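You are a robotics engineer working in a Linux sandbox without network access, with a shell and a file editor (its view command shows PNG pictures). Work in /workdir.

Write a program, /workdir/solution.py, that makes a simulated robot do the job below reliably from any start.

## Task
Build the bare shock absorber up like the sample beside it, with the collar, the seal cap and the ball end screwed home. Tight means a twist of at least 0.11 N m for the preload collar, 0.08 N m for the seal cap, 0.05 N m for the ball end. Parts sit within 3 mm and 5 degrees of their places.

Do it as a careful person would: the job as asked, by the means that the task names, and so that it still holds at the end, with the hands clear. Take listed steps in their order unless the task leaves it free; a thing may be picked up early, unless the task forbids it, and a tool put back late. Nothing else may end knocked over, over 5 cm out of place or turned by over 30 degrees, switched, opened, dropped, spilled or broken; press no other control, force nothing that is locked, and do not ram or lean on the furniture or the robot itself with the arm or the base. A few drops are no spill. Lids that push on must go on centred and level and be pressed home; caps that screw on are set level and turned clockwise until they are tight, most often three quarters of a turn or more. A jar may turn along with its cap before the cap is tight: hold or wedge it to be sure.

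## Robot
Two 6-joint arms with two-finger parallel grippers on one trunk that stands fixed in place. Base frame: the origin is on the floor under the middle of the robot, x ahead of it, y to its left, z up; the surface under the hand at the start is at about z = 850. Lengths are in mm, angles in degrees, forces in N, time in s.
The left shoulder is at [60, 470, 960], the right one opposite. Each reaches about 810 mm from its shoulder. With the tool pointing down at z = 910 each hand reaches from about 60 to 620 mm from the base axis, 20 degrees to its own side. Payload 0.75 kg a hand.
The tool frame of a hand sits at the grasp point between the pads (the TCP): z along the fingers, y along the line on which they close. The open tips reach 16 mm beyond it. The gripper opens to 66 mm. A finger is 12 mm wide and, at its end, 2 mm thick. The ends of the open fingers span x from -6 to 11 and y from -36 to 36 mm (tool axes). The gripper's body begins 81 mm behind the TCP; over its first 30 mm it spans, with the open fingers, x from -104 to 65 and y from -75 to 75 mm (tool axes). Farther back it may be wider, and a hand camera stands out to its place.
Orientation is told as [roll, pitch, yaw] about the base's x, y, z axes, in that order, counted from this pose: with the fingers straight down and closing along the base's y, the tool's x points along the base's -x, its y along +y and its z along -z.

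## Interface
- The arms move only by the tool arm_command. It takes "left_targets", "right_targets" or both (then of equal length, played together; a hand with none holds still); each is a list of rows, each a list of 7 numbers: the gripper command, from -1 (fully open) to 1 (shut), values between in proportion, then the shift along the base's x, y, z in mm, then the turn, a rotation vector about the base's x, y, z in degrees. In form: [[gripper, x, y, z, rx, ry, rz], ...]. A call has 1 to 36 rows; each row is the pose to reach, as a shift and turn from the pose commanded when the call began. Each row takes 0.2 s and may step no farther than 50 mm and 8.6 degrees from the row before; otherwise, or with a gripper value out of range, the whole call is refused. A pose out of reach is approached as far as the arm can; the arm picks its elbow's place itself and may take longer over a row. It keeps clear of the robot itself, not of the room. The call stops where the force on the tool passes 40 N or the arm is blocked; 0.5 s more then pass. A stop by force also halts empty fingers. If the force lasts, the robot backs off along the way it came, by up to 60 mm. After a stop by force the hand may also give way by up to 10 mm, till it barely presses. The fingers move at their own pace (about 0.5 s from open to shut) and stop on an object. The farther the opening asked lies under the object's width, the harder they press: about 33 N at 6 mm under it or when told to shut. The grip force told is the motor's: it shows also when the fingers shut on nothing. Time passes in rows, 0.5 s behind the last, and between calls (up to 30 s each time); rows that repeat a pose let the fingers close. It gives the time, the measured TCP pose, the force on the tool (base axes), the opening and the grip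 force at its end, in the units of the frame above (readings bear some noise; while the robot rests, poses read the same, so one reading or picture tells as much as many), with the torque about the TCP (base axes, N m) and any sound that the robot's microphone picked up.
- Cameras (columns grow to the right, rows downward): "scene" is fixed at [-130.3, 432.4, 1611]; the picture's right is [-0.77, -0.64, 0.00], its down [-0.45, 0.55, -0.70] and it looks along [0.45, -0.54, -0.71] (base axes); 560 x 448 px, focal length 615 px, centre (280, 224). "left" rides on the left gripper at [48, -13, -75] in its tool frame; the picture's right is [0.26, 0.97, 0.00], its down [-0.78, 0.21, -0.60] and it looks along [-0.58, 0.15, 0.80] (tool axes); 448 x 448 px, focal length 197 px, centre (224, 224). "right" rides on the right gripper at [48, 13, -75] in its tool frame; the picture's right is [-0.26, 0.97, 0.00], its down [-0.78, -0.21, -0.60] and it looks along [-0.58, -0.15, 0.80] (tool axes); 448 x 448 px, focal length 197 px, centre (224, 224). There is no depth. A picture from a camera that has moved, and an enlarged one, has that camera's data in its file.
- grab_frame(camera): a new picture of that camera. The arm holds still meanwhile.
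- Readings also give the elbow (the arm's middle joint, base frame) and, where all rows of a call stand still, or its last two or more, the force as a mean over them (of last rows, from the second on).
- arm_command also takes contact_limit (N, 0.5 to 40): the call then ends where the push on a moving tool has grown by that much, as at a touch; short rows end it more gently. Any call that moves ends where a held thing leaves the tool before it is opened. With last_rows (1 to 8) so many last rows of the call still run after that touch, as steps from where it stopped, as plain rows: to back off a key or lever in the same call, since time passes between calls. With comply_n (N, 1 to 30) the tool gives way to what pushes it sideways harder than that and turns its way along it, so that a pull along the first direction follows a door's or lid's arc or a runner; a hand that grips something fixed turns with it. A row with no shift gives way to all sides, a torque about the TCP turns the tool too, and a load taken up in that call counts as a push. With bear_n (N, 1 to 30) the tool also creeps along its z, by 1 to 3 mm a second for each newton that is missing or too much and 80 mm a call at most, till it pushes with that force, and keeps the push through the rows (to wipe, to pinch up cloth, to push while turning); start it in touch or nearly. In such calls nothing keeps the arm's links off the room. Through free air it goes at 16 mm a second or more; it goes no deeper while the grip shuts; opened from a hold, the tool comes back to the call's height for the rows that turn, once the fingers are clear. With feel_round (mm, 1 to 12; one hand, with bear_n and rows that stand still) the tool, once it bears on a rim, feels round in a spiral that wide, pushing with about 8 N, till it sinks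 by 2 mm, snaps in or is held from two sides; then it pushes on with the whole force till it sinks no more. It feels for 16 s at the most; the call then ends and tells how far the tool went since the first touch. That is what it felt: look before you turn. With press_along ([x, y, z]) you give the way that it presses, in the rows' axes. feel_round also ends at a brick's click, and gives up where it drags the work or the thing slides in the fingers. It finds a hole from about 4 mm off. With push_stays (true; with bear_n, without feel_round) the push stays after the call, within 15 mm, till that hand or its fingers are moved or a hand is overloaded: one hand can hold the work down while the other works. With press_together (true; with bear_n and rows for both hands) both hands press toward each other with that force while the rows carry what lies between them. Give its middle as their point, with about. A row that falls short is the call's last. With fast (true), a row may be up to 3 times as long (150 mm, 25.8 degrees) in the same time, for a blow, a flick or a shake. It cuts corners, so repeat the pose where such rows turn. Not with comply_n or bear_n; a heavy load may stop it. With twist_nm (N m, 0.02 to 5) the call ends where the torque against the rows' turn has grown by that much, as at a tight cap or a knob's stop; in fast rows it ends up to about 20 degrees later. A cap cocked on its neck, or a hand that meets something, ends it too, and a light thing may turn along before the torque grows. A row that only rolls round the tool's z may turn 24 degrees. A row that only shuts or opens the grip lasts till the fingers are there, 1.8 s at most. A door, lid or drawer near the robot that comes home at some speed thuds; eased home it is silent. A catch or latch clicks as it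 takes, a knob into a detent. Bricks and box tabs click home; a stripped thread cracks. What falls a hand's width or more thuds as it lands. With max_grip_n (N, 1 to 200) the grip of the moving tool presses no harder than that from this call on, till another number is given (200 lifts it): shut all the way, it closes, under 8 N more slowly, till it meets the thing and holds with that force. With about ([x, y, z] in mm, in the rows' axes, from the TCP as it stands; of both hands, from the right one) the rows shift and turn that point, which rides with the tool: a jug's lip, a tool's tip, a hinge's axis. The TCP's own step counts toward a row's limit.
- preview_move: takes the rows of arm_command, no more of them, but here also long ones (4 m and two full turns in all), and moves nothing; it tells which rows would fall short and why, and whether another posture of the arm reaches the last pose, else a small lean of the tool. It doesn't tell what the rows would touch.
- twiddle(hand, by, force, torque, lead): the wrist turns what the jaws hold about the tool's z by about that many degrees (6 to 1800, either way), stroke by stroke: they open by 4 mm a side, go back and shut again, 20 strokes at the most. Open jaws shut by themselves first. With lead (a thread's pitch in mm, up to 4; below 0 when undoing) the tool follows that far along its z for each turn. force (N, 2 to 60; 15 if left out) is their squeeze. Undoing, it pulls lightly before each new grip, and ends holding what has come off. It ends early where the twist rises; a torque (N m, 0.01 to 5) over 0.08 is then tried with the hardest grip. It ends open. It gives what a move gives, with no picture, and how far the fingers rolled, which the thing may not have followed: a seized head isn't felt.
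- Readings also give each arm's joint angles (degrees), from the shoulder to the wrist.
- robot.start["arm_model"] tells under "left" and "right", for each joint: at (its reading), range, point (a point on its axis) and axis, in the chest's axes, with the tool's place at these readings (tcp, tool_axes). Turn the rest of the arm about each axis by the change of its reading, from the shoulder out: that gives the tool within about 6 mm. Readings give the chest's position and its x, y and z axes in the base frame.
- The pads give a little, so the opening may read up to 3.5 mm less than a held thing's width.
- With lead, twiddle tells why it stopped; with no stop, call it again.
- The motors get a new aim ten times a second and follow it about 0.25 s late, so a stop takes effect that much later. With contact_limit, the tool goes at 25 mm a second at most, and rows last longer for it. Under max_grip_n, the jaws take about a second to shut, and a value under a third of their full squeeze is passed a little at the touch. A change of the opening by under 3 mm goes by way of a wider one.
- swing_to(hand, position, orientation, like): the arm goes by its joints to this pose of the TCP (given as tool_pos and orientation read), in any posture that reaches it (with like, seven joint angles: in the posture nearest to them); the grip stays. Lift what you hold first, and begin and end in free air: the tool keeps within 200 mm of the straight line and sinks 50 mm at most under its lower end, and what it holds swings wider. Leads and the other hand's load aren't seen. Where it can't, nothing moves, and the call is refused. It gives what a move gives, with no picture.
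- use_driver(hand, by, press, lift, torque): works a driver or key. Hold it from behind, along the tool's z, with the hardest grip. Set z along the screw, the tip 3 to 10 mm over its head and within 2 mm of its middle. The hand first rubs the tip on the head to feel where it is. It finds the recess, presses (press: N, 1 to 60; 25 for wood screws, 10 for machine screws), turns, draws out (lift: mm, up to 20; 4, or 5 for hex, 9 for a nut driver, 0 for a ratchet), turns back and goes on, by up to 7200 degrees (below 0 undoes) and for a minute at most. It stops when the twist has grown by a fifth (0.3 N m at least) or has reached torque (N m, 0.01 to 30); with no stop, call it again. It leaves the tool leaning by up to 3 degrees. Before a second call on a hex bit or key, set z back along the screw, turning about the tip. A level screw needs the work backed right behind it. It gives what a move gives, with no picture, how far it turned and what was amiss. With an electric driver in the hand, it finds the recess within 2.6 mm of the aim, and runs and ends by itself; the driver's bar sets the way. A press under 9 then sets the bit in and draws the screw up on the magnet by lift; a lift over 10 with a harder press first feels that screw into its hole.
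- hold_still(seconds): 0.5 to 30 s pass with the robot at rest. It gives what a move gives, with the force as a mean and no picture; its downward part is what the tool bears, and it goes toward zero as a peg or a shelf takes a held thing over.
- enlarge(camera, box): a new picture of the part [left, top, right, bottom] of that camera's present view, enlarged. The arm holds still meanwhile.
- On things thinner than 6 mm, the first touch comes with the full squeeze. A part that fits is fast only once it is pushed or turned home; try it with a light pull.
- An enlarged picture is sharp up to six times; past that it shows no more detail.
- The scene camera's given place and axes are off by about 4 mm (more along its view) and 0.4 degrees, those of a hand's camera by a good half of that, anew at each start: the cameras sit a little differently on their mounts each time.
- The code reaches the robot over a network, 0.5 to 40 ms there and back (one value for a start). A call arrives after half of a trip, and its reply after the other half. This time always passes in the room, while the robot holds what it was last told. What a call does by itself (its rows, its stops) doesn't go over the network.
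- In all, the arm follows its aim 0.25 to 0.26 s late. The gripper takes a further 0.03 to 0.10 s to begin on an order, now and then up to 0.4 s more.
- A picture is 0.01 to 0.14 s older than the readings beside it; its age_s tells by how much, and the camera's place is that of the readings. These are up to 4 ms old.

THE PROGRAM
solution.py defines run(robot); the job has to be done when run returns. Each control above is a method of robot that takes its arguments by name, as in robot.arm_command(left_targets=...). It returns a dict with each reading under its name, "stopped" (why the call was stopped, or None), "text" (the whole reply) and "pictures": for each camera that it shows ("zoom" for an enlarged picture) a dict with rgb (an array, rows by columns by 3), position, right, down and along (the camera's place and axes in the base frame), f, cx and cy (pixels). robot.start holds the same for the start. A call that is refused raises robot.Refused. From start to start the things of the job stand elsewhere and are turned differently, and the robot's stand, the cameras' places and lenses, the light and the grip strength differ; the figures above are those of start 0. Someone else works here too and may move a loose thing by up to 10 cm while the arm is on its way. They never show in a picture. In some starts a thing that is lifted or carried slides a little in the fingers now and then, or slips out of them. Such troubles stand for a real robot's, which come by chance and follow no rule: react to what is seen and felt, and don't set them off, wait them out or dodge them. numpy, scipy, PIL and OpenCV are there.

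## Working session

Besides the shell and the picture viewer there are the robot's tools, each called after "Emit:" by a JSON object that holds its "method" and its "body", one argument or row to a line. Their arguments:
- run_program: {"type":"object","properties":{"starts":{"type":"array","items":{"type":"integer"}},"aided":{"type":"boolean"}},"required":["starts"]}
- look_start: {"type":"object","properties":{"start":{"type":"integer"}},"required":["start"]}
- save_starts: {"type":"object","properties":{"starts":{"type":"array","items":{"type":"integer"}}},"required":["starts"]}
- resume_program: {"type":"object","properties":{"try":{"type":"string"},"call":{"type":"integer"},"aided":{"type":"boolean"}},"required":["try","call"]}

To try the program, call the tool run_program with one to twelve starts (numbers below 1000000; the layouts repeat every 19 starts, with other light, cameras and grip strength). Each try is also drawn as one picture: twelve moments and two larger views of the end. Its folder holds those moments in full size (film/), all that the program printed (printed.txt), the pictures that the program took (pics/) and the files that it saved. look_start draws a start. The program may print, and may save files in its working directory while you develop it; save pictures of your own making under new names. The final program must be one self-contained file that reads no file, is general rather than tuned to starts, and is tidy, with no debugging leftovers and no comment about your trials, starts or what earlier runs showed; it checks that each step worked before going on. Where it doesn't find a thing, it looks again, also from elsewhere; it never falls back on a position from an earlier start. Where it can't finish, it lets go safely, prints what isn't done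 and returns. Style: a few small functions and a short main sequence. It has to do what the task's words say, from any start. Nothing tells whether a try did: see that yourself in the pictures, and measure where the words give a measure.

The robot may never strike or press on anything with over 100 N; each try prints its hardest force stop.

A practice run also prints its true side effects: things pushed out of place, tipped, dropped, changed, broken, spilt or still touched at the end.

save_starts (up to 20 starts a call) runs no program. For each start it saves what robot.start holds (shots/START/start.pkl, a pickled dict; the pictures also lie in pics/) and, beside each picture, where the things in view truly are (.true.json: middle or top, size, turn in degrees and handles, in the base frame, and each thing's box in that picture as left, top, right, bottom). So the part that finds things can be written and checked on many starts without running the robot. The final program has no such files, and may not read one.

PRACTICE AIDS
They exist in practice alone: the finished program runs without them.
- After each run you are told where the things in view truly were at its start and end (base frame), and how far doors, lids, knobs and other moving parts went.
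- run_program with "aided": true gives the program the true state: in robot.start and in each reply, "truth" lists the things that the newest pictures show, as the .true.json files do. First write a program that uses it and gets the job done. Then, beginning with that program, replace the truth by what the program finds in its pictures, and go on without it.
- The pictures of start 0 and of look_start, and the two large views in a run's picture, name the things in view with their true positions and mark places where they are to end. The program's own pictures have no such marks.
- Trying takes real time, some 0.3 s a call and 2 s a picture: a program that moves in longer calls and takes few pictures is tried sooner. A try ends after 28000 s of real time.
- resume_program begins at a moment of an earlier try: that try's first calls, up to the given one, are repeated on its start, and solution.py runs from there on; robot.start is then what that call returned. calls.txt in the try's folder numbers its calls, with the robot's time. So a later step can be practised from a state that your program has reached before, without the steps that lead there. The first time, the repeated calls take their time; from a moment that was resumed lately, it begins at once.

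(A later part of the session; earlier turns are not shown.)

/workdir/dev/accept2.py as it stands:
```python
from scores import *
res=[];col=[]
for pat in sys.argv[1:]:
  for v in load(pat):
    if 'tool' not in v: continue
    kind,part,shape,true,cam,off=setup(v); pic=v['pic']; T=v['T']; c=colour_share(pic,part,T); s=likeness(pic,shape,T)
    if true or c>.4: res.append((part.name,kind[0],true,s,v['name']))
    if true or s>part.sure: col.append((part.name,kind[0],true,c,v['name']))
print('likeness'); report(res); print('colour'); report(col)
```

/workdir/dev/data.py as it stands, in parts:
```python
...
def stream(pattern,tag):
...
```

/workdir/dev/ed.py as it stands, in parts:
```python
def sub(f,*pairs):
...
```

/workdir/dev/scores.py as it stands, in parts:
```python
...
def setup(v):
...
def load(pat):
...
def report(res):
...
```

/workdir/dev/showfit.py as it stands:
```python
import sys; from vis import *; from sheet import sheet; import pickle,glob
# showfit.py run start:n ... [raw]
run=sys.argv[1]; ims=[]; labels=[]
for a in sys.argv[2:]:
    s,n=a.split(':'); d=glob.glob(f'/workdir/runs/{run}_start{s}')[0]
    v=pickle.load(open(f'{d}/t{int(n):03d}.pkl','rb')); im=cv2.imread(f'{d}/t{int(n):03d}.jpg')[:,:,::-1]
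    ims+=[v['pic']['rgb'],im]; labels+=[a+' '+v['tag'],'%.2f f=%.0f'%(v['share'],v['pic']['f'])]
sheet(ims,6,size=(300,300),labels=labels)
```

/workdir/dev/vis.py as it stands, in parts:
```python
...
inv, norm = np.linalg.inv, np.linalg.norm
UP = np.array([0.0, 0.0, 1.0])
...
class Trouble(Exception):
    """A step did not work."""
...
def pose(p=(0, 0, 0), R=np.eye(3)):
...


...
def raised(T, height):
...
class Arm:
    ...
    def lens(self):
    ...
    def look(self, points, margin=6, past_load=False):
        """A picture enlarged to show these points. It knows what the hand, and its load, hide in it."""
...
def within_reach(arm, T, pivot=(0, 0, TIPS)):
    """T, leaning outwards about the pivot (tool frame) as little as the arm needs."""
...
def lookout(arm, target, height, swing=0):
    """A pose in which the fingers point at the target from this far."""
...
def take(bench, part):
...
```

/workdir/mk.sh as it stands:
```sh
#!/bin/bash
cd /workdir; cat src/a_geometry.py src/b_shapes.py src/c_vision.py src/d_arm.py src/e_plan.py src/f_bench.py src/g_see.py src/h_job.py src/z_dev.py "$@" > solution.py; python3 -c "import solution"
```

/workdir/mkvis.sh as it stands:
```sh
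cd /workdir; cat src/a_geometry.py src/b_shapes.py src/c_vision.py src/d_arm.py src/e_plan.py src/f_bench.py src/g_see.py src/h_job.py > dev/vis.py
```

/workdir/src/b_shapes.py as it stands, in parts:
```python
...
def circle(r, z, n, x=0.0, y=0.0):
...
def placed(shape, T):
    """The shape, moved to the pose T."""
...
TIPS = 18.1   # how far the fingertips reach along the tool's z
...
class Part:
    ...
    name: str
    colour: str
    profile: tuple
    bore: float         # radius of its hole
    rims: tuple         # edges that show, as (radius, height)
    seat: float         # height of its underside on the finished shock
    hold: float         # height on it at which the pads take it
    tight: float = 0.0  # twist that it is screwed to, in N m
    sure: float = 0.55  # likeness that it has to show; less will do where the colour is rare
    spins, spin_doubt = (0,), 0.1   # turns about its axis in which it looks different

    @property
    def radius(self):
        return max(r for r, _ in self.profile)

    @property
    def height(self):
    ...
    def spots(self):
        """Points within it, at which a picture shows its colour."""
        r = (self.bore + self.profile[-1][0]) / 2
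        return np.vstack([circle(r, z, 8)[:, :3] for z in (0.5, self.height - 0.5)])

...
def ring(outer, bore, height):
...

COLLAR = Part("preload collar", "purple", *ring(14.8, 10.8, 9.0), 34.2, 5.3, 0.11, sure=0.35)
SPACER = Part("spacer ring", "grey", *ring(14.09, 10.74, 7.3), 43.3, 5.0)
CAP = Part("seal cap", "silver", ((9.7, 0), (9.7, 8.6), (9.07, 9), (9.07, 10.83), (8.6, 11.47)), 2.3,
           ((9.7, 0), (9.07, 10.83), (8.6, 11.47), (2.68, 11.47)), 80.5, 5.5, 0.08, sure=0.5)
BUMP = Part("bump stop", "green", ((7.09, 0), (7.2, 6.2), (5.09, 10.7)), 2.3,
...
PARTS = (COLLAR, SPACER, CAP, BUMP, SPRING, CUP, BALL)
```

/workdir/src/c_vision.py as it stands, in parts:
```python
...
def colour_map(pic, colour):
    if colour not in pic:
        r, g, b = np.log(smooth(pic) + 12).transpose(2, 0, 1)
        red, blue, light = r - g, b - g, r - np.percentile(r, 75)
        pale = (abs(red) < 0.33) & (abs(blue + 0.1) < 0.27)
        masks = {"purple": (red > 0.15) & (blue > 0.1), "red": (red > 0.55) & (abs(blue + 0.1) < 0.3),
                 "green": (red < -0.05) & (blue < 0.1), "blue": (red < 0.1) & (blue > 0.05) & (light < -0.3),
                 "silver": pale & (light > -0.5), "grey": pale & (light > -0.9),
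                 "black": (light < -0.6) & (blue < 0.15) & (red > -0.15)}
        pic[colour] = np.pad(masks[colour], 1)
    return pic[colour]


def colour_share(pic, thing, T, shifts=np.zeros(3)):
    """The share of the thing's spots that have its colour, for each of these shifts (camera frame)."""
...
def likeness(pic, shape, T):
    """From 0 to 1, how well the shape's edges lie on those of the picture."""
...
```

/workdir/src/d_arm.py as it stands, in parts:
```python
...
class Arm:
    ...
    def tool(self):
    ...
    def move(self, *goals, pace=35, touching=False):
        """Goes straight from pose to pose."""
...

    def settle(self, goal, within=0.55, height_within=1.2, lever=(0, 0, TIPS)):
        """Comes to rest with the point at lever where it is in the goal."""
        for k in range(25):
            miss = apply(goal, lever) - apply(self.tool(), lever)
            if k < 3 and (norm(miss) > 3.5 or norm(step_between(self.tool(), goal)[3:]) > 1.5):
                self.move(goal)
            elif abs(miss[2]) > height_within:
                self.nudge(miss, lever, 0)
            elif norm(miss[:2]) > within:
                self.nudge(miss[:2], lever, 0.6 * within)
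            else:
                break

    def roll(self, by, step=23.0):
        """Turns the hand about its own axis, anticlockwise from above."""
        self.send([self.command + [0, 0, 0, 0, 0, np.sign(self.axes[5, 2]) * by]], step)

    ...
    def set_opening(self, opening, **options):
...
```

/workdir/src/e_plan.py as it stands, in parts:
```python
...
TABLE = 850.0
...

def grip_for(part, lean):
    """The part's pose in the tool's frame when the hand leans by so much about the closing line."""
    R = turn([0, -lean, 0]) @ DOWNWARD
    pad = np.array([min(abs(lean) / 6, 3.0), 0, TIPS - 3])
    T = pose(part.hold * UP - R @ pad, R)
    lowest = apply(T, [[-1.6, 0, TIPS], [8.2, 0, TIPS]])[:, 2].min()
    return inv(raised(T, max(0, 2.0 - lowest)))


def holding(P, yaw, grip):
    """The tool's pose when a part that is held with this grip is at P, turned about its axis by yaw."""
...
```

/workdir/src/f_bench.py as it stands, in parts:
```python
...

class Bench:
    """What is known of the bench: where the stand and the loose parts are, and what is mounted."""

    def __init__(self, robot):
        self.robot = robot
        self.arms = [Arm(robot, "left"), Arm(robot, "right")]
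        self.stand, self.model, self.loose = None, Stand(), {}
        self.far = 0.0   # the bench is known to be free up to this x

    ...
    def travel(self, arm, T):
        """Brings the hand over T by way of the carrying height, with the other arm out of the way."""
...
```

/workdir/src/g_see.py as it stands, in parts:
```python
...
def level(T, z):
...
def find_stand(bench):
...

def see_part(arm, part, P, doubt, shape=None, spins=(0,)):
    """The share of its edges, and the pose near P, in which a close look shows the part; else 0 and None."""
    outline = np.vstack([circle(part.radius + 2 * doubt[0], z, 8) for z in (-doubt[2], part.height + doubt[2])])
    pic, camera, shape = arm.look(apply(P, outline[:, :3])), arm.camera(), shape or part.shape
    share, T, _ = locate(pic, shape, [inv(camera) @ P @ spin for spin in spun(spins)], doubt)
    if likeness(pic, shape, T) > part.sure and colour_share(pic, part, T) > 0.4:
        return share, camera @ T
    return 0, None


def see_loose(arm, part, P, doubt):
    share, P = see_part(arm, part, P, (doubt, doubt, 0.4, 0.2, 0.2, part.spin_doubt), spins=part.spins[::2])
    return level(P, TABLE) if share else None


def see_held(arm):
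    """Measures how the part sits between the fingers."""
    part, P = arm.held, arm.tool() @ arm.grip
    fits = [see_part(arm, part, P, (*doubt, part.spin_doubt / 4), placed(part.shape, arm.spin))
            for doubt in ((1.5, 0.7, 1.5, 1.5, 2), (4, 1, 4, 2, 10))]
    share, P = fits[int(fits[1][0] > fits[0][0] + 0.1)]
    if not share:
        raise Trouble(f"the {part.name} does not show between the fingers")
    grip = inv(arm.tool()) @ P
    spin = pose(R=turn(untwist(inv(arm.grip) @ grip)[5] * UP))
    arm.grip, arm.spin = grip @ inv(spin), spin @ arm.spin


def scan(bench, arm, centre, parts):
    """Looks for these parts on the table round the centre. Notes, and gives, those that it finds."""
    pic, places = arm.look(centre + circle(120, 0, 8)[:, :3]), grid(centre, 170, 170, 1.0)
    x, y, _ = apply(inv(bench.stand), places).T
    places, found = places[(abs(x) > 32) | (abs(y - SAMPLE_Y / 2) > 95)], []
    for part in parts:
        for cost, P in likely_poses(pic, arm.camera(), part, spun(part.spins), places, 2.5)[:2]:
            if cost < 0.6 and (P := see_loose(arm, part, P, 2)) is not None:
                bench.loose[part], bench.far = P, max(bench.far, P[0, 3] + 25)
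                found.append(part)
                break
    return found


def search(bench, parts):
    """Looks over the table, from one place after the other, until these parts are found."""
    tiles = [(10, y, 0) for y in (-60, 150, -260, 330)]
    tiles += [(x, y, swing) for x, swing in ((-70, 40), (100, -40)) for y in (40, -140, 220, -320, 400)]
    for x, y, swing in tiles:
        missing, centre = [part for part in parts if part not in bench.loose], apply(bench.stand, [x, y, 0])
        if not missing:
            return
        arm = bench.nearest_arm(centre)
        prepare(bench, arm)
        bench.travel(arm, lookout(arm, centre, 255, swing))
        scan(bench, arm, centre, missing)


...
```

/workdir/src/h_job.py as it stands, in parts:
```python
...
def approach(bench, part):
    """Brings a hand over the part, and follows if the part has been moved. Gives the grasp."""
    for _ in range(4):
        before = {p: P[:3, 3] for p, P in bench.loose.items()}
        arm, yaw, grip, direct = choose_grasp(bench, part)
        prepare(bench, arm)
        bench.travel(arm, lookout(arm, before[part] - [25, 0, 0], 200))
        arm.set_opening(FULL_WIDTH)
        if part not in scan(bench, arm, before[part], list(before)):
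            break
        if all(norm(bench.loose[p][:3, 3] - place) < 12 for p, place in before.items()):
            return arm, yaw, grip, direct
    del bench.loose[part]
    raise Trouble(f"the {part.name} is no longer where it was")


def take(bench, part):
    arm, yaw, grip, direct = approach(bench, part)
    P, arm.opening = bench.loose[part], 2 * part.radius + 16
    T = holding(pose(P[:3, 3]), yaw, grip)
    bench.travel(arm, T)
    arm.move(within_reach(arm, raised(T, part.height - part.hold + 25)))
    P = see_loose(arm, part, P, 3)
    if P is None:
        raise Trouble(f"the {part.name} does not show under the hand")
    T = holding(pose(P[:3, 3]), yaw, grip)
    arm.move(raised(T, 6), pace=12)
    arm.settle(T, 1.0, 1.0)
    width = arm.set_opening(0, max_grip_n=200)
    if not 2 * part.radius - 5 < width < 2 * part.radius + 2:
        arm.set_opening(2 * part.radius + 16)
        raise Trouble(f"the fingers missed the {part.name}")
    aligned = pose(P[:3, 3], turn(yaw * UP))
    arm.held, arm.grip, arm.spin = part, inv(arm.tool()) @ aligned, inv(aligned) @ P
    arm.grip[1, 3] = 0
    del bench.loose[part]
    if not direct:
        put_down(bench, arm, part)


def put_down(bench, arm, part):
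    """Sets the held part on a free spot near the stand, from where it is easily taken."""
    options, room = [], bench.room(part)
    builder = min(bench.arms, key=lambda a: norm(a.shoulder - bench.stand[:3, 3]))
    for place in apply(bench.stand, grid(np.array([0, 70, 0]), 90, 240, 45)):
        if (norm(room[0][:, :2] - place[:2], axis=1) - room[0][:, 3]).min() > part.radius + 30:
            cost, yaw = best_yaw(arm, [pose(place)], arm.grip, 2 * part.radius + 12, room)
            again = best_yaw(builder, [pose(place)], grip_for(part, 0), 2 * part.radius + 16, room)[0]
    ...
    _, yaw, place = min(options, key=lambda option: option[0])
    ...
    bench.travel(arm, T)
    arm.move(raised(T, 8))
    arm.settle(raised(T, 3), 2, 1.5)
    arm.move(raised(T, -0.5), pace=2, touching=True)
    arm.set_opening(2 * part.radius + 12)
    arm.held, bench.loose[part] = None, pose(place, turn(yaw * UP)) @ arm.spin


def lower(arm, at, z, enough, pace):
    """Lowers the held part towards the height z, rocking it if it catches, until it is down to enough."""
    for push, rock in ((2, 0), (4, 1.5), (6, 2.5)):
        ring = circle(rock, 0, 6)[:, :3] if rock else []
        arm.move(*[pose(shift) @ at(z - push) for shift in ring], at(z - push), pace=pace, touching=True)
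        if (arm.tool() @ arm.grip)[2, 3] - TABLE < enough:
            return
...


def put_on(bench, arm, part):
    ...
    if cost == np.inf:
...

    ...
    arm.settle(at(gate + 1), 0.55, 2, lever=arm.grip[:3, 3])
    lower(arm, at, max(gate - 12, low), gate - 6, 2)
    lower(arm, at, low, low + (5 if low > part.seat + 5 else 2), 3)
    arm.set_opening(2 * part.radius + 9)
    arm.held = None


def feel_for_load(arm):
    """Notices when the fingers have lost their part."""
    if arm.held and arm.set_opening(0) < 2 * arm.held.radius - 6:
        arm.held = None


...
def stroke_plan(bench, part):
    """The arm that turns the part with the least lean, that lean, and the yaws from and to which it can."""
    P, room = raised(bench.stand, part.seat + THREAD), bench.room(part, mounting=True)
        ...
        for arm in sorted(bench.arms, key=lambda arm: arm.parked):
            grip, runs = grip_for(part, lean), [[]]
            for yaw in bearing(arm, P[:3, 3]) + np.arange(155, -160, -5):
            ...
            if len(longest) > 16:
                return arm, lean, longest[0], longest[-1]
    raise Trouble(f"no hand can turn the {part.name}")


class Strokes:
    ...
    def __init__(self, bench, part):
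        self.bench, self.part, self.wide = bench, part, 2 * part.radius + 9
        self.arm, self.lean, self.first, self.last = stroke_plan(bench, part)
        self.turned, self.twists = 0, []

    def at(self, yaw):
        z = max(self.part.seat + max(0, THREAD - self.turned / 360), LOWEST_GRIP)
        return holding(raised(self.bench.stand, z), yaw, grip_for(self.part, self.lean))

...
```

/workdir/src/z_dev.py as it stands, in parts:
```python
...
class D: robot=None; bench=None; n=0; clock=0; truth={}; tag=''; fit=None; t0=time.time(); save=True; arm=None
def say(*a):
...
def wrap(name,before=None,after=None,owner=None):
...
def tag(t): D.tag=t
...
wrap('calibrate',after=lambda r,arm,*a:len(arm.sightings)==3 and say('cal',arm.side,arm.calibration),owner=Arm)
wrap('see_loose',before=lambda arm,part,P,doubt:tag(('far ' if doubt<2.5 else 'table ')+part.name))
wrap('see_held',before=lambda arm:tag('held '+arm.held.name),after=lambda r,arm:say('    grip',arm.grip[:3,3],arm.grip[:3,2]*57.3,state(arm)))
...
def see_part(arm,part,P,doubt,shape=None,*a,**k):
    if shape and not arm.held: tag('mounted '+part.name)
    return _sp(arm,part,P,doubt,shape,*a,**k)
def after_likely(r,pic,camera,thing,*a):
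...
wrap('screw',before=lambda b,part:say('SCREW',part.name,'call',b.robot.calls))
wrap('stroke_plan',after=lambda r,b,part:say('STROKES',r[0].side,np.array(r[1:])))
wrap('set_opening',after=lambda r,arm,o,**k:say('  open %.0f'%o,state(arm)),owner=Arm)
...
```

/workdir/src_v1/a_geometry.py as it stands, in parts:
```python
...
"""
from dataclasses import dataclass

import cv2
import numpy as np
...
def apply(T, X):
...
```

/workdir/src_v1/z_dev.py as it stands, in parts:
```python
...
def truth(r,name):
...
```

```bash
cd /workdir/dev && cat > plays.py <<'E'
import pickle,numpy as np,sys
np.set_printoptions(precision=2,suppress=True,linewidth=250)
for a in sys.argv[2:]:
    s,t0,t1=a.split(':'); print(a)
    for p in pickle.load(open(f'../runs/{sys.argv[1]}_start{s}/plays.pkl','rb')):
        if float(t0)<p['clock']<float(t1): print('%.1f'%p['clock'],p['n'],'q',p['q'][:5].round(1),'cmd-q',(p['cmd']-p['q'])[:5],'want-q',(p['want']-p['q'])[:5],'sag',p['sag0'][:5],'miss',(p['J'][:3]@(p['want']-p['q'])).round(1))
E
python3 plays.py 022 223:118:140 226:150:170 217:622:638
```

```text
223:118:140
121.1 9 q [58.1 45.  41.4 -1.3 83.7] cmd-q [ 0.29 -0.57  0.41 -0.12 -0.55] want-q [-0.1  -1.52  1.93  0.12 -0.58] sag [ 0.19  0.39 -2.07 -0.16  0.13] miss [-1.4  3.6  4.7]
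123.1 1 q [57.7 45.  42.3 -0.3 84. ] cmd-q [-0.03 -1.3   0.49 -0.05 -0.26] want-q [-0.02 -0.73  0.09  0.03  0.09] sag [ 0.19 -0.02 -0.14 -0.16 -0.45] miss [-0.2  0.4  6.9]
124.1 1 q [57.7 44.7 43.  -0.3 83.4] cmd-q [ 0.06 -1.74 -0.12 -0.01  0.44] want-q [-0.01 -0.44 -0.61  0.03  0.7 ] sag [ 0.17 -0.75 -0.06 -0.13 -0.36] miss [-0.1  0.3  7.7]
125.0 1 q [57.6 44.7 43.  -0.2 83.4] cmd-q [ 0.15 -2.14 -1.24 -0.1   1.1 ] want-q [ 0.04 -0.4  -0.63 -0.09  0.66] sag [ 0.17 -1.19 -0.06 -0.09  0.34] miss [-0.2  0.1  7.4]
126.0 1 q [57.6 44.6 41.3 -0.1 86.2] cmd-q [ 0.19 -1.81 -0.9  -0.18 -0.3 ] want-q [ 0.02  0.06  0.33 -0.08 -1.4 ] sag [ 0.17 -1.59 -0.69 -0.09  1.  ] miss [ 2.1 -3.2 -1.8]
126.9 1 q [57.7 44.3 41.5 -0.2 84.6] cmd-q [ 0.15 -1.45 -1.01 -0.09  0.14] want-q [-0.03  0.25 -0.21  0.09  0.44] sag [ 0.17 -1.59 -0.69 -0.1  -0.2 ] miss [-0.4  0.8 -1.6]
127.8 1 q [57.6 44.3 42.8 -0.1 84.3] cmd-q [ 0.18 -1.49 -0.76 -0.2  -0.13] want-q [ 0.02  0.04 -0.62 -0.11 -0.07] sag [ 0.17 -1.59 -0.69 -0.1   0.04] miss [ 1.4 -1.8  3.3]
128.8 1 q [57.6 44.2 42.4 -0.2 84.4] cmd-q [ 0.17 -1.4  -1.34 -0.16 -0.32] want-q [-0.01  0.14 -0.1   0.04 -0.19] sag [ 0.17 -1.59 -0.69 -0.12 -0.03] miss [ 0.5 -0.9 -0.7]
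129.7 1 q [57.6 44.1 41.7 -0.2 84.6] cmd-q [ 0.18 -1.45 -0.41 -0.16 -0.82] want-q [ 0.01  0.05  0.66  0.   -0.49] sag [ 0.17 -1.59 -0.79 -0.12 -0.22] miss [-0.3  0.2 -4.1]
130.6 1 q [57.6 44.2 43.  -0.2 83.2] cmd-q [ 0.18 -1.57 -0.61  0.02 -0.15] want-q [ 0.   -0.05 -0.37  0.06  0.66] sag [ 0.17 -1.59 -0.79 -0.12 -0.72] miss [-0.8  0.8  2.3]
131.5 1 q [57.7 44.1 42.3  0.  83.8] cmd-q [ 0.14 -1.55 -1.11 -0.13  0.02] want-q [-0.04  0.03  0.23 -0.15  0.17] sag [ 0.17 -1.59 -0.79 -0.06 -0.25] miss [ 0.1  1.6 -1.7]
132.5 1 q [57.7 43.9 42.7 -0.2 84.4] cmd-q [ 0.16 -1.33 -1.31 -0.19 -0.18] want-q [-0.    0.24 -0.36 -0.05 -0.2 ] sag [ 0.17 -1.59 -0.79 -0.06 -0.08] miss [ 1.1 -1.4 -0.2]
133.4 1 q [57.7 43.9 42.7 -0.4 84. ] cmd-q [ 0.13 -1.43 -1.06  0.03 -0.32] want-q [-0.04  0.04 -0.01  0.22 -0.14] sag [ 0.17 -1.59 -0.79 -0.11 -0.08] miss [-0.1 -0.7 -0.2]
134.3 1 q [57.7 43.9 43.5 -0.3 83.2] cmd-q [ 0.17 -1.52 -0.58  0.02 -0.04] want-q [ 0.02 -0.01 -0.34 -0.01  0.28] sag [ 0.17 -1.59 -0.79 -0.05 -0.22] miss [-0.  -0.2  1.9]
136.5 7 q [57.7 43.8 45.6 -0.3 81. ] cmd-q [ 0.15 -0.74 -0.24  0.04 -0.12] want-q [-0.02  0.31  0.    0.02  0.12] sag [ 0.17 -1.59 -0.79 -0.05 -0.14] miss [-0.2  0.5 -3.2]
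139.0 9 q [57.7 43.8 50.5 -0.2 76. ] cmd-q [ 0.17 -0.58 -1.42 -0.08  1.01] want-q [ 0.01  0.46 -1.19 -0.11  1.25] sag [ 0.17 -1.59 -0.79 -0.05 -0.14] miss [0.1 0.2 1.5]
226:150:170
154.0 8 q [55.6 44.3 42.6 -0.1 92.4] cmd-q [-0.1  -0.21 -1.13  0.03  0.56] want-q [-0.03 -1.16  1.62 -0.15 -0.7 ] sag [ 0.13  0.41 -3.3   0.11  1.36] miss [-0.7 -2.6  2.7]
156.0 1 q [55.6 44.5 42.6 -0.1 93.2] cmd-q [ 0.01 -0.18 -1.42 -0.19  0.64] want-q [ 0.01 -0.25 -0.01 -0.22 -0.11] sag [ 0.1   0.34 -1.68  0.11  0.66] miss [0.8 0.  2.5]
156.9 1 q [55.6 44.9 42.6 -0.4 93.3] cmd-q [ 0.02 -0.29 -1.55 -0.09  0.29] want-q [-0.03 -0.38  0.    0.1  -0.27] sag [ 0.1   0.34 -1.68 -0.11  0.66] miss [0.6 0.9 3.6]
157.9 1 q [55.6 44.9 44.1 -0.3 91.4] cmd-q [-0.12 -1.92 -0.49  0.14  0.13] want-q [-0.02 -1.63  0.64  0.18 -0.16] sag [ 0.1   0.26 -1.68 -0.11  0.39] miss [-0.9 -0.5 12.3]
158.8 1 q [55.5 44.8 42.6 -0.2 93.3] cmd-q [ 0.03 -1.58 -2.39  0.16  0.83] want-q [ 0.05  0.06 -0.8   0.01  0.5 ] sag [ 0.08 -1.37 -1.04  0.06  0.23] miss [0.  1.  3.6]
159.8 1 q [55.5 44.8 41.2  0.2 94.1] cmd-q [ 0.03 -1.44 -1.72 -0.11  0.41] want-q [-0.03  0.03  0.66 -0.27 -0.42] sag [ 0.08 -1.37 -1.84  0.08  0.73] miss [ 0.7 -1.2 -3.8]
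160.7 1 q [55.5 44.8 41.2 -0.3 94. ] cmd-q [ 0.07 -1.4  -0.53  0.05  0.08] want-q [ 0.02  0.    0.76  0.16 -0.33] sag [ 0.08 -1.37 -1.84 -0.03  0.51] miss [-1.3 -0.6 -4. ]
161.7 1 q [55.5 44.8 43.  -0.3 92.8] cmd-q [ 0.07 -1.39 -1.57  0.24  0.93] want-q [-0.01 -0.01 -1.05  0.2   0.85] sag [ 0.08 -1.37 -1.08 -0.03  0.18] miss [-0.2  0.7  5.5]
162.6 1 q [55.5 44.7 42.2 -0.1 94.1] cmd-q [ 0.07 -1.33 -1.92  0.21  0.49] want-q [-0.    0.05 -0.29 -0.03 -0.45] sag [ 0.08 -1.37 -1.08  0.16  0.83] miss [1.5 2.  1. ]
163.5 1 q [55.5 44.7 42.2 -0.1 93.4] cmd-q [ 0.06 -1.31 -1.62  0.21  0.47] want-q [-0.02  0.04  0.03 -0.01 -0.01] sag [ 0.08 -1.37 -1.37  0.16  0.59] miss [ 0.1 -0.1 -0.5]
165.9 8 q [55.4 43.2 47.3 -0.1 88.6] cmd-q [ 0.17 -1.94 -0.39  0.15  0.14] want-q [ 0.1  -0.02  0.43 -0.05 -0.33] sag [ 0.08 -1.37 -1.37  0.16  0.57] miss [-0.9  0.2 -2.1]
168.3 8 q [55.4 43.2 50.9 -0.1 84.8] cmd-q [ 0.23 -0.57 -0.43  0.1   0.11] want-q [ 0.11  0.25  0.39 -0.05 -0.36] sag [ 0.08 -1.37 -1.37  0.16  0.57] miss [-0.9  0.1 -4.5]
217:622:638
623.0 13 q [ 67.4  36.2  35.2 -15.8  94.1] cmd-q [ 0.04 -0.91  0.79 -0.23 -1.94] want-q [-0.06 -1.14  1.64 -0.04 -0.81] sag [-0.1  -0.32 -0.31 -0.11 -1.23] miss [-0.2 -2.3  2.3]
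627.4 8 q [ 67.   40.2  42.  -14.8  90.7] cmd-q [-0.38  0.21 -0.55  0.05 -0.44] want-q [-0.07  0.03 -1.34  0.12  1.5 ] sag [-0.1  -0.36  0.24 -0.15 -1.84] miss [-0.4 -1.7  6.5]
629.8 1 q [ 67.   40.8  41.4 -14.8  92.1] cmd-q [-0.26 -0.66  0.29  0.05 -1.42] want-q [ 0.01 -0.6   0.57  0.   -0.98] sag [-0.18 -0.34 -0.   -0.03 -0.54] miss [0.5 1.4 3.1]
630.7 1 q [ 67.   40.7  42.6 -14.8  90.5] cmd-q [ 0.12 -1.73  0.24 -0.25 -0.97] want-q [ 0.09 -0.85 -0.31 -0.14  0.45] sag [-0.18 -0.34 -0.   -0.03 -1.32] miss [-0.8 -0.9  9.9]
631.6 1 q [ 67.   40.2  42.  -15.   91.2] cmd-q [ 0.17 -2.07 -0.27 -0.2  -1.23] want-q [ 0.06 -0.33  0.29  0.05 -0.26] sag [-0.08 -1.18 -0.   -0.17 -1.07] miss [-0.7  0.3  1.7]
632.6 1 q [ 67.   40.1  41.9 -14.8  91.2] cmd-q [ 0.09 -1.68 -0.07 -0.11 -1.28] want-q [ 0.02  0.11  0.06 -0.02 -0.05] sag [-0.03 -1.52 -0.   -0.17 -1.13] miss [-0.   0.1 -1.4]
635.0 8 q [ 67.   39.3  45.9 -15.   87.9] cmd-q [ 0.09 -2.15  0.92 -0.24 -1.52] want-q [ 0.06 -0.09  0.37  0.02 -0.24] sag [-0.03 -1.52 -0.   -0.17 -1.18] miss [-0.7  0.  -1.2]
```

```bash
cd /workdir && cat dev/ed.py; cp -r src src_bak22; cd dev && python3 - <<'E'
from ed import sub
sub('b_shapes.py','''*ring(14.8, 10.8, 9.0), 34.2, 5.3, 0.11, sure=0.35)''','''*ring(14.5, 10.75, 8.9), 34.2, 5.3, 0.11, sure=0.4)''')
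sub('c_vision.py','(red > 0.55) & (abs(blue + 0.1) < 0.3)','(red > 0.38) & (abs(blue + 0.1) < 0.3)')
sub('d_arm.py','''lever=(0, 0, TIPS)):
        """Comes to rest with the point at lever where it is in the goal."""
        for k in range(25):''','''lever=(0, 0, TIPS), tries=25):
        """Comes to rest with the point at lever where it is in the goal."""
        for k in range(tries):''',
'''    def roll(self, by''','''    def come_down(self, goal):
        """Aims from just over the goal, then sinks to it without pushing long on what it may touch there."""
        self.move(raised(goal, 7), pace=12)
        self.settle(raised(goal, 6), 1.2, 2.5)
        self.settle(goal, 2.0, 1.0, tries=4)

    def roll(self, by''')
sub('e_plan.py','''def grip_for(part, lean):''','''def grip_for(part, lean, off_axis=2.5):''',
'''    pad = np.array([min(abs(lean) / 6, 3.0), 0, TIPS - 3])
    T = pose(part.hold * UP - R @ pad, R)''','''    T = pose(part.hold * UP - R @ [off_axis, 0, TIPS - 3], R)''')
sub('g_see.py','''def see_part(arm, part, P, doubt, shape=None, spins=(0,)):''','''def see_part(arm, part, P, doubt, shape=None, spins=(0,), colour=0.0):''',
'''colour_share(pic, part, T) > 0.4:''','''colour_share(pic, part, T) >= colour:''',
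'''def see_loose(arm, part, P, doubt):
    share, P = see_part(arm, part, P, (doubt, doubt, 0.4, 0.2, 0.2, part.spin_doubt), spins=part.spins[::2])
    return level(P, TABLE) if share else None
''','''def see_below(arm, part, P):
    """Measures, from close by, where the part stands under the hand."""
    share, P = see_part(arm, part, P, (3, 3, 1.5, 0.2, 0.2, part.spin_doubt), spins=part.spins[::2])
    if not share:
        raise Trouble(f"the {part.name} does not show under the hand")
    return level(P, P[2, 3])
''',
'''    fits = [see_part(arm, part, P, (*doubt, part.spin_doubt / 4), placed(part.shape, arm.spin))
            for doubt in ((1.5, 0.7, 1.5, 1.5, 2), (4, 1, 4, 2, 10))]
''','''    shape = placed(part.shape, arm.spin)
    fits = [see_part(arm, part, P, (1.5, 0.7, 1.5, 2, 2, part.spin_doubt / 4), shape),
            see_part(arm, part, P, (4, 1, 4, 4, 10, part.spin_doubt), shape, part.spins)]
''',
'''            if cost < 0.6 and (P := see_loose(arm, part, P, 2)) is not None:
                bench.loose[part], bench.far = P, max(bench.far, P[0, 3] + 25)
''','''            doubt = (2, 2, 0.4, 0.2, 0.2, part.spin_doubt)
            if cost < 0.6 and (P := see_part(arm, part, P, doubt, spins=part.spins[::2], colour=0.4)[1]) is not None:
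                bench.loose[part], bench.far = level(P, TABLE), max(bench.far, P[0, 3] + 25)
''')
sub('h_job.py','''    for _ in range(4):
        before = {p''','''    for swing, back in ((0, 25), (50, 60), (-50, 0), (0, 70), (30, 25)):
        before = {p''',
'''before[part] - [25, 0, 0], 200))''','''before[part] - [back, 0, 0], 200, swing))''',
'''        if part not in scan(bench, arm, before[part], list(before)):
            break
        if all(norm(bench.loose[p][:3, 3] - place) < 12 for p, place in before.items()):''',
'''        found = scan(bench, arm, before[part], list(before))
        if part in found and all(norm(bench.loose[p][:3, 3] - before[p]) < 12 for p in found):''',
'''    P = see_loose(arm, part, P, 3)
    if P is None:
        raise Trouble(f"the {part.name} does not show under the hand")
    T = holding(pose(P[:3, 3]), yaw, grip)
    arm.move(raised(T, 6), pace=12)
    arm.settle(T, 1.0, 1.0)
''','''    P = see_below(arm, part, P)
    arm.come_down(holding(pose(P[:3, 3]), yaw, grip))
''',
'''    arm.move(raised(T, 8))
    arm.settle(raised(T, 3), 2, 1.5)
    arm.move(raised(T, -0.5), pace=2, touching=True)
''','''    arm.come_down(T)
''',
'''def lower(arm, at, z, enough, pace):
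    """Lowers the held part towards the height z, rocking it if it catches, until it is down to enough."""''',
'''def lower(arm, at, z, within):
    """Lowers the held part to the height z, rocking it if it catches."""''',
'''pace=pace, touching=True)
        if (arm.tool() @ arm.grip)[2, 3] - TABLE < enough:''','''pace=2.5, touching=True)
        if (arm.tool() @ arm.grip)[2, 3] - TABLE < z + within:''',
'''    lower(arm, at, max(gate - 12, low), gate - 6, 2)
    lower(arm, at, low, low + (5 if low > part.seat + 5 else 2), 3)
''','''    for z in np.linspace(gate, low, int((gate - low) / 13) + 2)[1:]:
        lower(arm, at, z, 2.7 if z < part.seat + 5 else 5)
''',
'''arm.set_opening(0) < 2 * arm.held.radius - 6:''','''arm.set_opening(0) < 2:''',
'''grip, runs = grip_for(part, lean), [[]]''','''grip, runs = grip_for(part, lean, min(lean / 6, 3)), [[]]''',
'''return arm, lean, longest[0], longest[-1]''','''return arm, lean, grip, longest[0], longest[-1]''',
'''"""The arm that turns the part with the least lean, that lean, and the yaws from and to which it can."""''','''"""The arm that turns the part with the least lean, that lean, its grip, and the yaws from and to which it can."""''',
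'''self.arm, self.lean, self.first, self.last = stroke_plan''','''self.arm, self.lean, self.grip, self.first, self.last = stroke_plan''',
'''yaw, grip_for(self.part, self.lean))''','''yaw, self.grip)''')
sub('z_dev.py','''wrap('see_loose',before=lambda arm,part,P,doubt:tag(('far ' if doubt<2.5 else 'table ')+part.name))''','''wrap('see_below',before=lambda arm,part,P:tag('table '+part.name))''',
'''    if shape and not arm.held: tag('mounted '+part.name)''','''    if shape and not arm.held: tag('mounted '+part.name)
    if k.get('colour'): tag('far '+part.name)''',
'''np.array(r[1:])))''','''r[1],np.array(r[3:])))''')
E
cd ..; ./mk.sh; bash mkvis.sh; cd dev; python3 accept2.py '022*' | cut -c1-220
```

```text
def sub(f,*pairs):
    s=open('/workdir/src/'+f).read()
    for a,b in zip(pairs[::2],pairs[1::2]):
        assert s.count(a)==1,(f,a,s.count(a)); s=s.replace(a,b)
    open('/workdir/src/'+f,'w').write(s)
likeness
  preload collar  true 0.61(f212:006) 0.63(f223:006) 0.64(f223:017)  | false 
  spacer ring     true 0.72(t219:093) 0.72(t219:057) 0.72(t219:087)  | false 
  seal cap        true 0.65(f226:016) 0.65(f216:011) 0.67(f218:006)  | false 0.71(f217:016) 0.44(f210:033) 0.39(f210:032)
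  bump stop       true 0.41(h215:083) 0.43(h215:080) 0.69(f215:057)  | false 
  shock spring    true 0.61(h226:085) 0.62(h226:086) 0.63(h226:084)  | false 
  spring cup      true 0.78(f213:012) 0.79(f212:074) 0.81(f211:133)  | false 0.48(f217:067) 0.37(f215:096) 0.33(f213:018)
  ball end        true 0.36(h216:103) 0.39(h216:109) 0.39(h216:106)  | false 0.52(f216:114) 0.51(f218:043) 0.50(f216:120)
colour
  preload collar  true 0.50(f223:006) 0.62(f226:023) 0.62(m210:025)  | false 
  spacer ring     true 0.38(f217:006) 0.38(h213:039) 0.44(h213:038)  | false 0.31(f226:007) 0.25(f219:007) 0.25(f214:007)
  seal cap        true 0.00(h213:049) 0.00(h213:050) 0.00(h213:052)  | false 1.00(f217:016)
  bump stop       true 0.81(h215:080) 0.81(h215:083) 0.88(h216:065)  | false 
  shock spring    true 0.44(h212:070) 0.50(h212:067) 0.50(h212:069)  | false 
  spring cup      true 0.75(m210:084) 0.75(m212:085) 0.75(m213:101)  | false 
  ball end        true 0.67(f211:135) 0.67(f218:076) 0.75(f210:085)  | false 
```

```bash
cd /workdir/dev && python3 showfit.py 022 217:6 226:7 219:7 214:7 216:114 218:43 217:67 210:33 217:16; for a in 217:6 226:7 219:7 214:7; do grep -A1 -F " [${a#*:}] " ../runs/022_start${a%:*}/log.txt | tail -1 | cut -c1-150; done; cat ../runs/022*/log.txt | grep -A1 -E '\] (far|table|mounted) ball' | grep ' ok' | awk '{print $3}' | sort | head -12 | xargs; cat ../runs/022*/log.txt | grep -A1 -E '\] (held) ball' | grep ' ok' | awk '{print $3}' | sort | head -12 | xargs;  cat ../runs/022*/log.txt | grep -A1 -E '\] (far|table|mounted|held) spacer' | grep ' ok' | awk '{print $3}' | sort | head -12 | xargs
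```

```text
  35.5     like 0.73 colour 0.38 NO [405.78 100.87 849.85] spin -0 true [403.0, 104.0, 854.0] yaw -141.0 tilt 0 age 0
  42.7     like 0.65 colour 0.31 NO [476.87 -90.37 849.98] spin 0 true [319.0, 224.0, 854.0] yaw 50.0 tilt 0 age 0
  36.7     like 0.58 colour 0.25 NO [432.2  -20.6  849.92] spin 0 true [436.0, 383.0, 854.0] yaw -2.0 tilt 0 age 0
  41.8     like 0.69 colour 0.25 NO [473.92 -79.55 849.83] spin -0 true [515.0, 176.0, 854.0] yaw -62.0 tilt 0 age 0
0.72 0.75 0.77 0.77 0.79 0.80 0.81 0.83 0.83 0.83 0.83 0.84
0.61 0.62 0.62 0.62 0.63 0.63 0.64 0.64 0.65 0.65 0.65 0.66
0.72 0.72 0.72 0.72 0.72 0.73 0.73 0.73 0.73 0.74 0.74 0.74
```

View /workdir/dev/v.png

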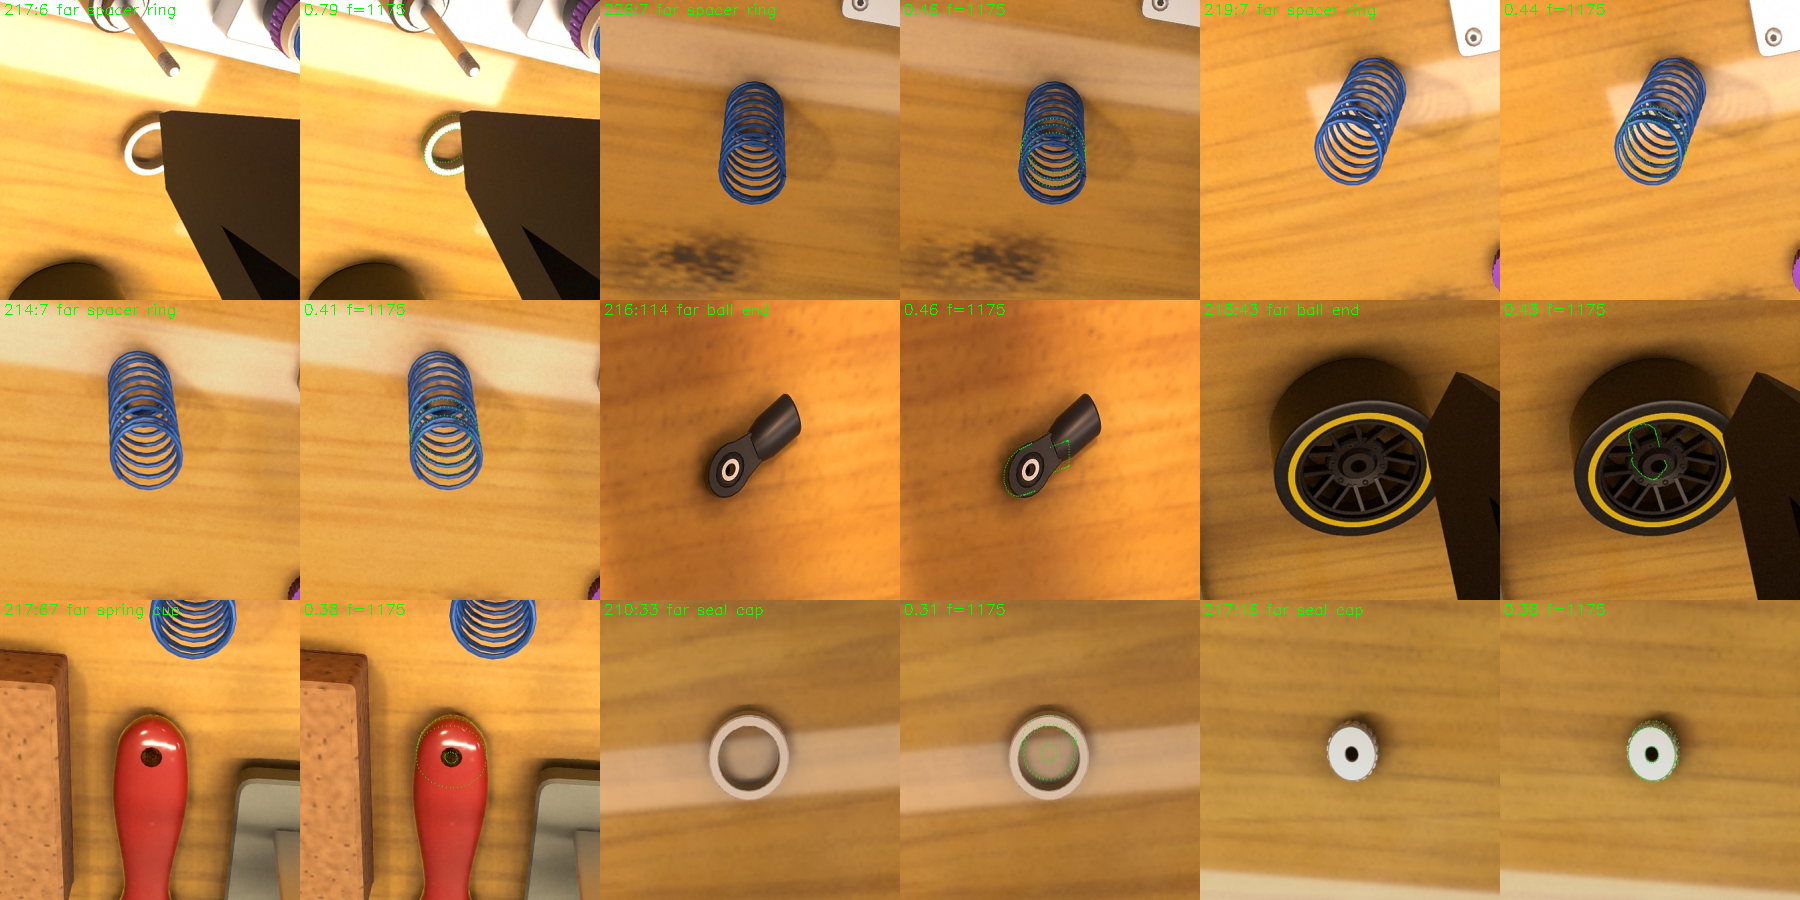

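```bash
cd /workdir/dev && python3 - <<'E'
from ed import sub
sub('b_shapes.py','''    sure: float = 0.55  # likeness that it has to show; less will do where the colour is rare''','''    sure: float = 0.6   # likeness by which it is told from other things; less will do where the colour is rare''',
'''circle(r, z, 8)[:, :3] for z in (0.5, self.height - 0.5)''','''circle(r, z, 13)[:, :3] for z in (0.5, self.height - 0.5)''',
'''0.11, sure=0.4)''','''0.11, sure=0.45)''','''0.08, sure=0.5)''','''0.08, sure=0.55)''')
sub('g_see.py','''spins=(0,), colour=0.0):''','''spins=(0,), sure=0.5, colour=0.0):''','''likeness(pic, shape, T) > part.sure and''','''likeness(pic, shape, T) > sure and''',
'''            doubt = (2, 2, 0.4, 0.2, 0.2, part.spin_doubt)
            if cost < 0.6 and (P := see_part(arm, part, P, doubt, spins=part.spins[::2], colour=0.4)[1]) is not None:
''','''            if cost < 0.6 and (P := recognise(arm, part, P)) is not None:
''',
'''def see_below(arm''','''def recognise(arm, part, P):
    """The pose near P in which the part, and nothing else, is seen from afar; or None."""
    doubt = (2, 2, 0.4, 0.2, 0.2, part.spin_doubt)
    return see_part(arm, part, P, doubt, spins=part.spins[::2], sure=part.sure, colour=0.44)[1]


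def see_below(arm''',
'''    tiles = [(10, y, 0) for y in (-60, 150, -260, 330)]
    tiles += [(x, y, swing) for x, swing in ((-70, 40), (100, -40)) for y in (40, -140, 220, -320, 400)]
    for x, y, swing in tiles:
        missing, centre = [part for part in parts if part not in bench.loose], apply(bench.stand, [x, y, 0])
        if not missing:
            return
''','''    for _ in TILES:
        missing = [part for part in parts if part not in bench.loose]
        if not missing:
            return
        x, y, swing = next(bench.tiles)
        centre = apply(bench.stand, [x, y, 0])
''')
sub('f_bench.py','''class Bench:''','''TILES = [(10, y, 0) for y in (-60, 150, -260, 330)] + [   # places to look at from the stand, and the hand's swing
    (x, y, swing) for x, swing in ((-70, 40), (100, -40)) for y in (40, -140, 220, -320, 400)]


class Bench:''','''        self.far = 0.0 ''','''        self.tiles = cycle(TILES)
        self.far = 0.0 ''')
sub('a_geometry.py','''from dataclasses import dataclass
''','''from dataclasses import dataclass
from itertools import cycle
''')
E
cd ..; bash mkvis.sh; cd dev; python3 - <<'E'
from scores import *
res=[];col=[]
for pat in('019*','022*'):
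  for v in stream(pat,('far',)):
    kind,part,shape,true,cam,off=setup(v); pic=v['pic']; T=v['T']; c=colour_share(pic,part,T); s=likeness(pic,shape,T)
    if true or c>.4: res.append((part.name,kind[0],true,s,v['name']))
    if true or s>part.sure: col.append((part.name,kind[0],true,c,v['name']))
print('likeness'); report(res); print('colour'); report(col)
E
cd ..; cat > src/exp5.py <<'E'


def truth_pose(part):
    t=D.truth[part.name]; return t
def _run(robot):
    bench=Bench(robot); find_stand(bench); search(bench,PARTS)
    rng=np.random.default_rng(int(abs(robot.start['left_tool_pos'][0])*10))
    for part in PARTS:
        try:
            take(bench,part)
            arm=next((a for a in bench.arms if a.held),None)
            if arm is None: continue
            T=arm.tool(); h=rng.choice([30,80,165,165]); 
            arm.move(within_reach(arm,raised(T,h)))
            goal=within_reach(arm,pose([-10,10,0])@raised(T,h+5))
            arm.opening=2*part.radius+10; arm.held=None; arm.move(goal,pace=rng.choice([5,15])); robot.hold_still(seconds=2)
            bench.travel(arm,lookout(arm,T[:3,3]*[1,1,0]+[-20,0,TABLE],250)); arm.set_opening(66)
            robot.grab_frame(camera=arm.side); robot.grab_frame(camera='scene'); t=D.truth[part.name]
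            c=np.array(t['centre']); print(part.name,'h',h,'moved %.0f'%norm(c[:2]-T[:2,3]),'z',c[2],'tilt',t['tilt'],'age %.0f'%(D.clock-t['at']))
            say('DROP',part.name,t)
            if t['tilt']>20 and c[2]>840:
                for hh,sw,back in((200,0,25),(70,30,10),(70,-60,30)):
                    if hh==70 and norm(c[:2]-apply(bench.stand,[0,48,0])[:2])<170: hh=180
                    try: arm.move(lookout(arm,c*[1,1,0]+[-back,0,TABLE],max(hh,0),sw)) if hh>100 or all(norm(P[:2,3]-c[:2])>60 for P in bench.loose.values()) else None
                    except Trouble: continue
                    pic=arm.look(c+np.array([[-1,-1,0],[1,1,0],[-1,1,0],[1,-1,0]])*(part.height/2+16)); D.n+=1
                    cv2.imwrite(f't{D.n:03d}.jpg',pic['rgb'][:,:,::-1])
                    pickle.dump(dict(tag='lying '+part.name,stand=bench.stand,truth=dict(D.truth),side=arm.side,lens=arm.lens(),tool=arm.tool(),width=66.,pic={k:pic[k] for k in('rgb','position','right','down','along','f','cx','cy')}),open(f't{D.n:03d}.pkl','wb'))
        except Trouble as e: print(part.name,e)
E
./mk.sh src/exp5.py; python3 - <<'E'
import pickle,glob
v=pickle.load(open('/workdir/runs/022_start216/t114.pkl','rb')); print(v['truth']['ball end'])
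E
```

```text
likeness
  preload collar  true 0.59(f209:017) 0.60(f206:006) 0.61(f212:006)  | false 
  spacer ring     true 0.68(f209:007) 0.73(f210:007) 0.73(f217:006)  | false 0.30(f206:019)
  seal cap        true 0.62(f200:027) 0.65(f226:016) 0.65(f216:011)  | false 0.71(f217:016) 0.71(f200:024) 0.71(f200:019)
  bump stop       true 0.69(f215:057) 0.69(f206:024) 0.70(f206:014)  | false 
  shock spring    true 0.63(f215:017) 0.65(f211:008) 0.66(f200:010)  | false 
  spring cup      true 0.78(f213:012) 0.79(f212:074) 0.81(f211:133)  | false 0.48(f217:067) 0.37(f208:028) 0.37(f215:096)
  ball end        true 0.72(f201:036) 0.72(f215:010) 0.75(f217:015)  | false 0.52(f216:114) 0.51(f218:043) 0.50(f216:120)
colour
  preload collar  true 0.58(f223:006) 0.65(f203:006) 0.65(f204:006)  | false 0.00(f204:031)
  spacer ring     true 0.38(f217:006) 0.65(f203:007) 0.65(f203:024)  | false 0.19(f226:007) 0.19(f214:007) 0.19(f206:022)
  seal cap        true 0.77(f201:021) 0.77(f204:015) 0.77(f211:034)  | false 1.00(f217:016) 1.00(f200:019) 0.88(f200:024)
  bump stop       true 0.88(f213:070) 0.88(f218:056) 0.92(f201:071)  | false 
  shock spring    true 0.69(f218:007) 0.97(f201:016) 0.97(f201:081)  | false 
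  spring cup      true 0.77(f217:057) 0.81(f216:012) 0.81(f216:032)  | false 
  ball end        true 0.67(f211:135) 0.67(f218:076) 0.75(f208:033)  | false 
{'name': 'ball end', 'centre': [309.0, -261.0, 855.0], 'size': [14.0, 11.0, 28.0], 'yaw': -148.0, 'tilt': 97, 'foot_top_z': [848.0, 862.0], 'at': 837.6}
```

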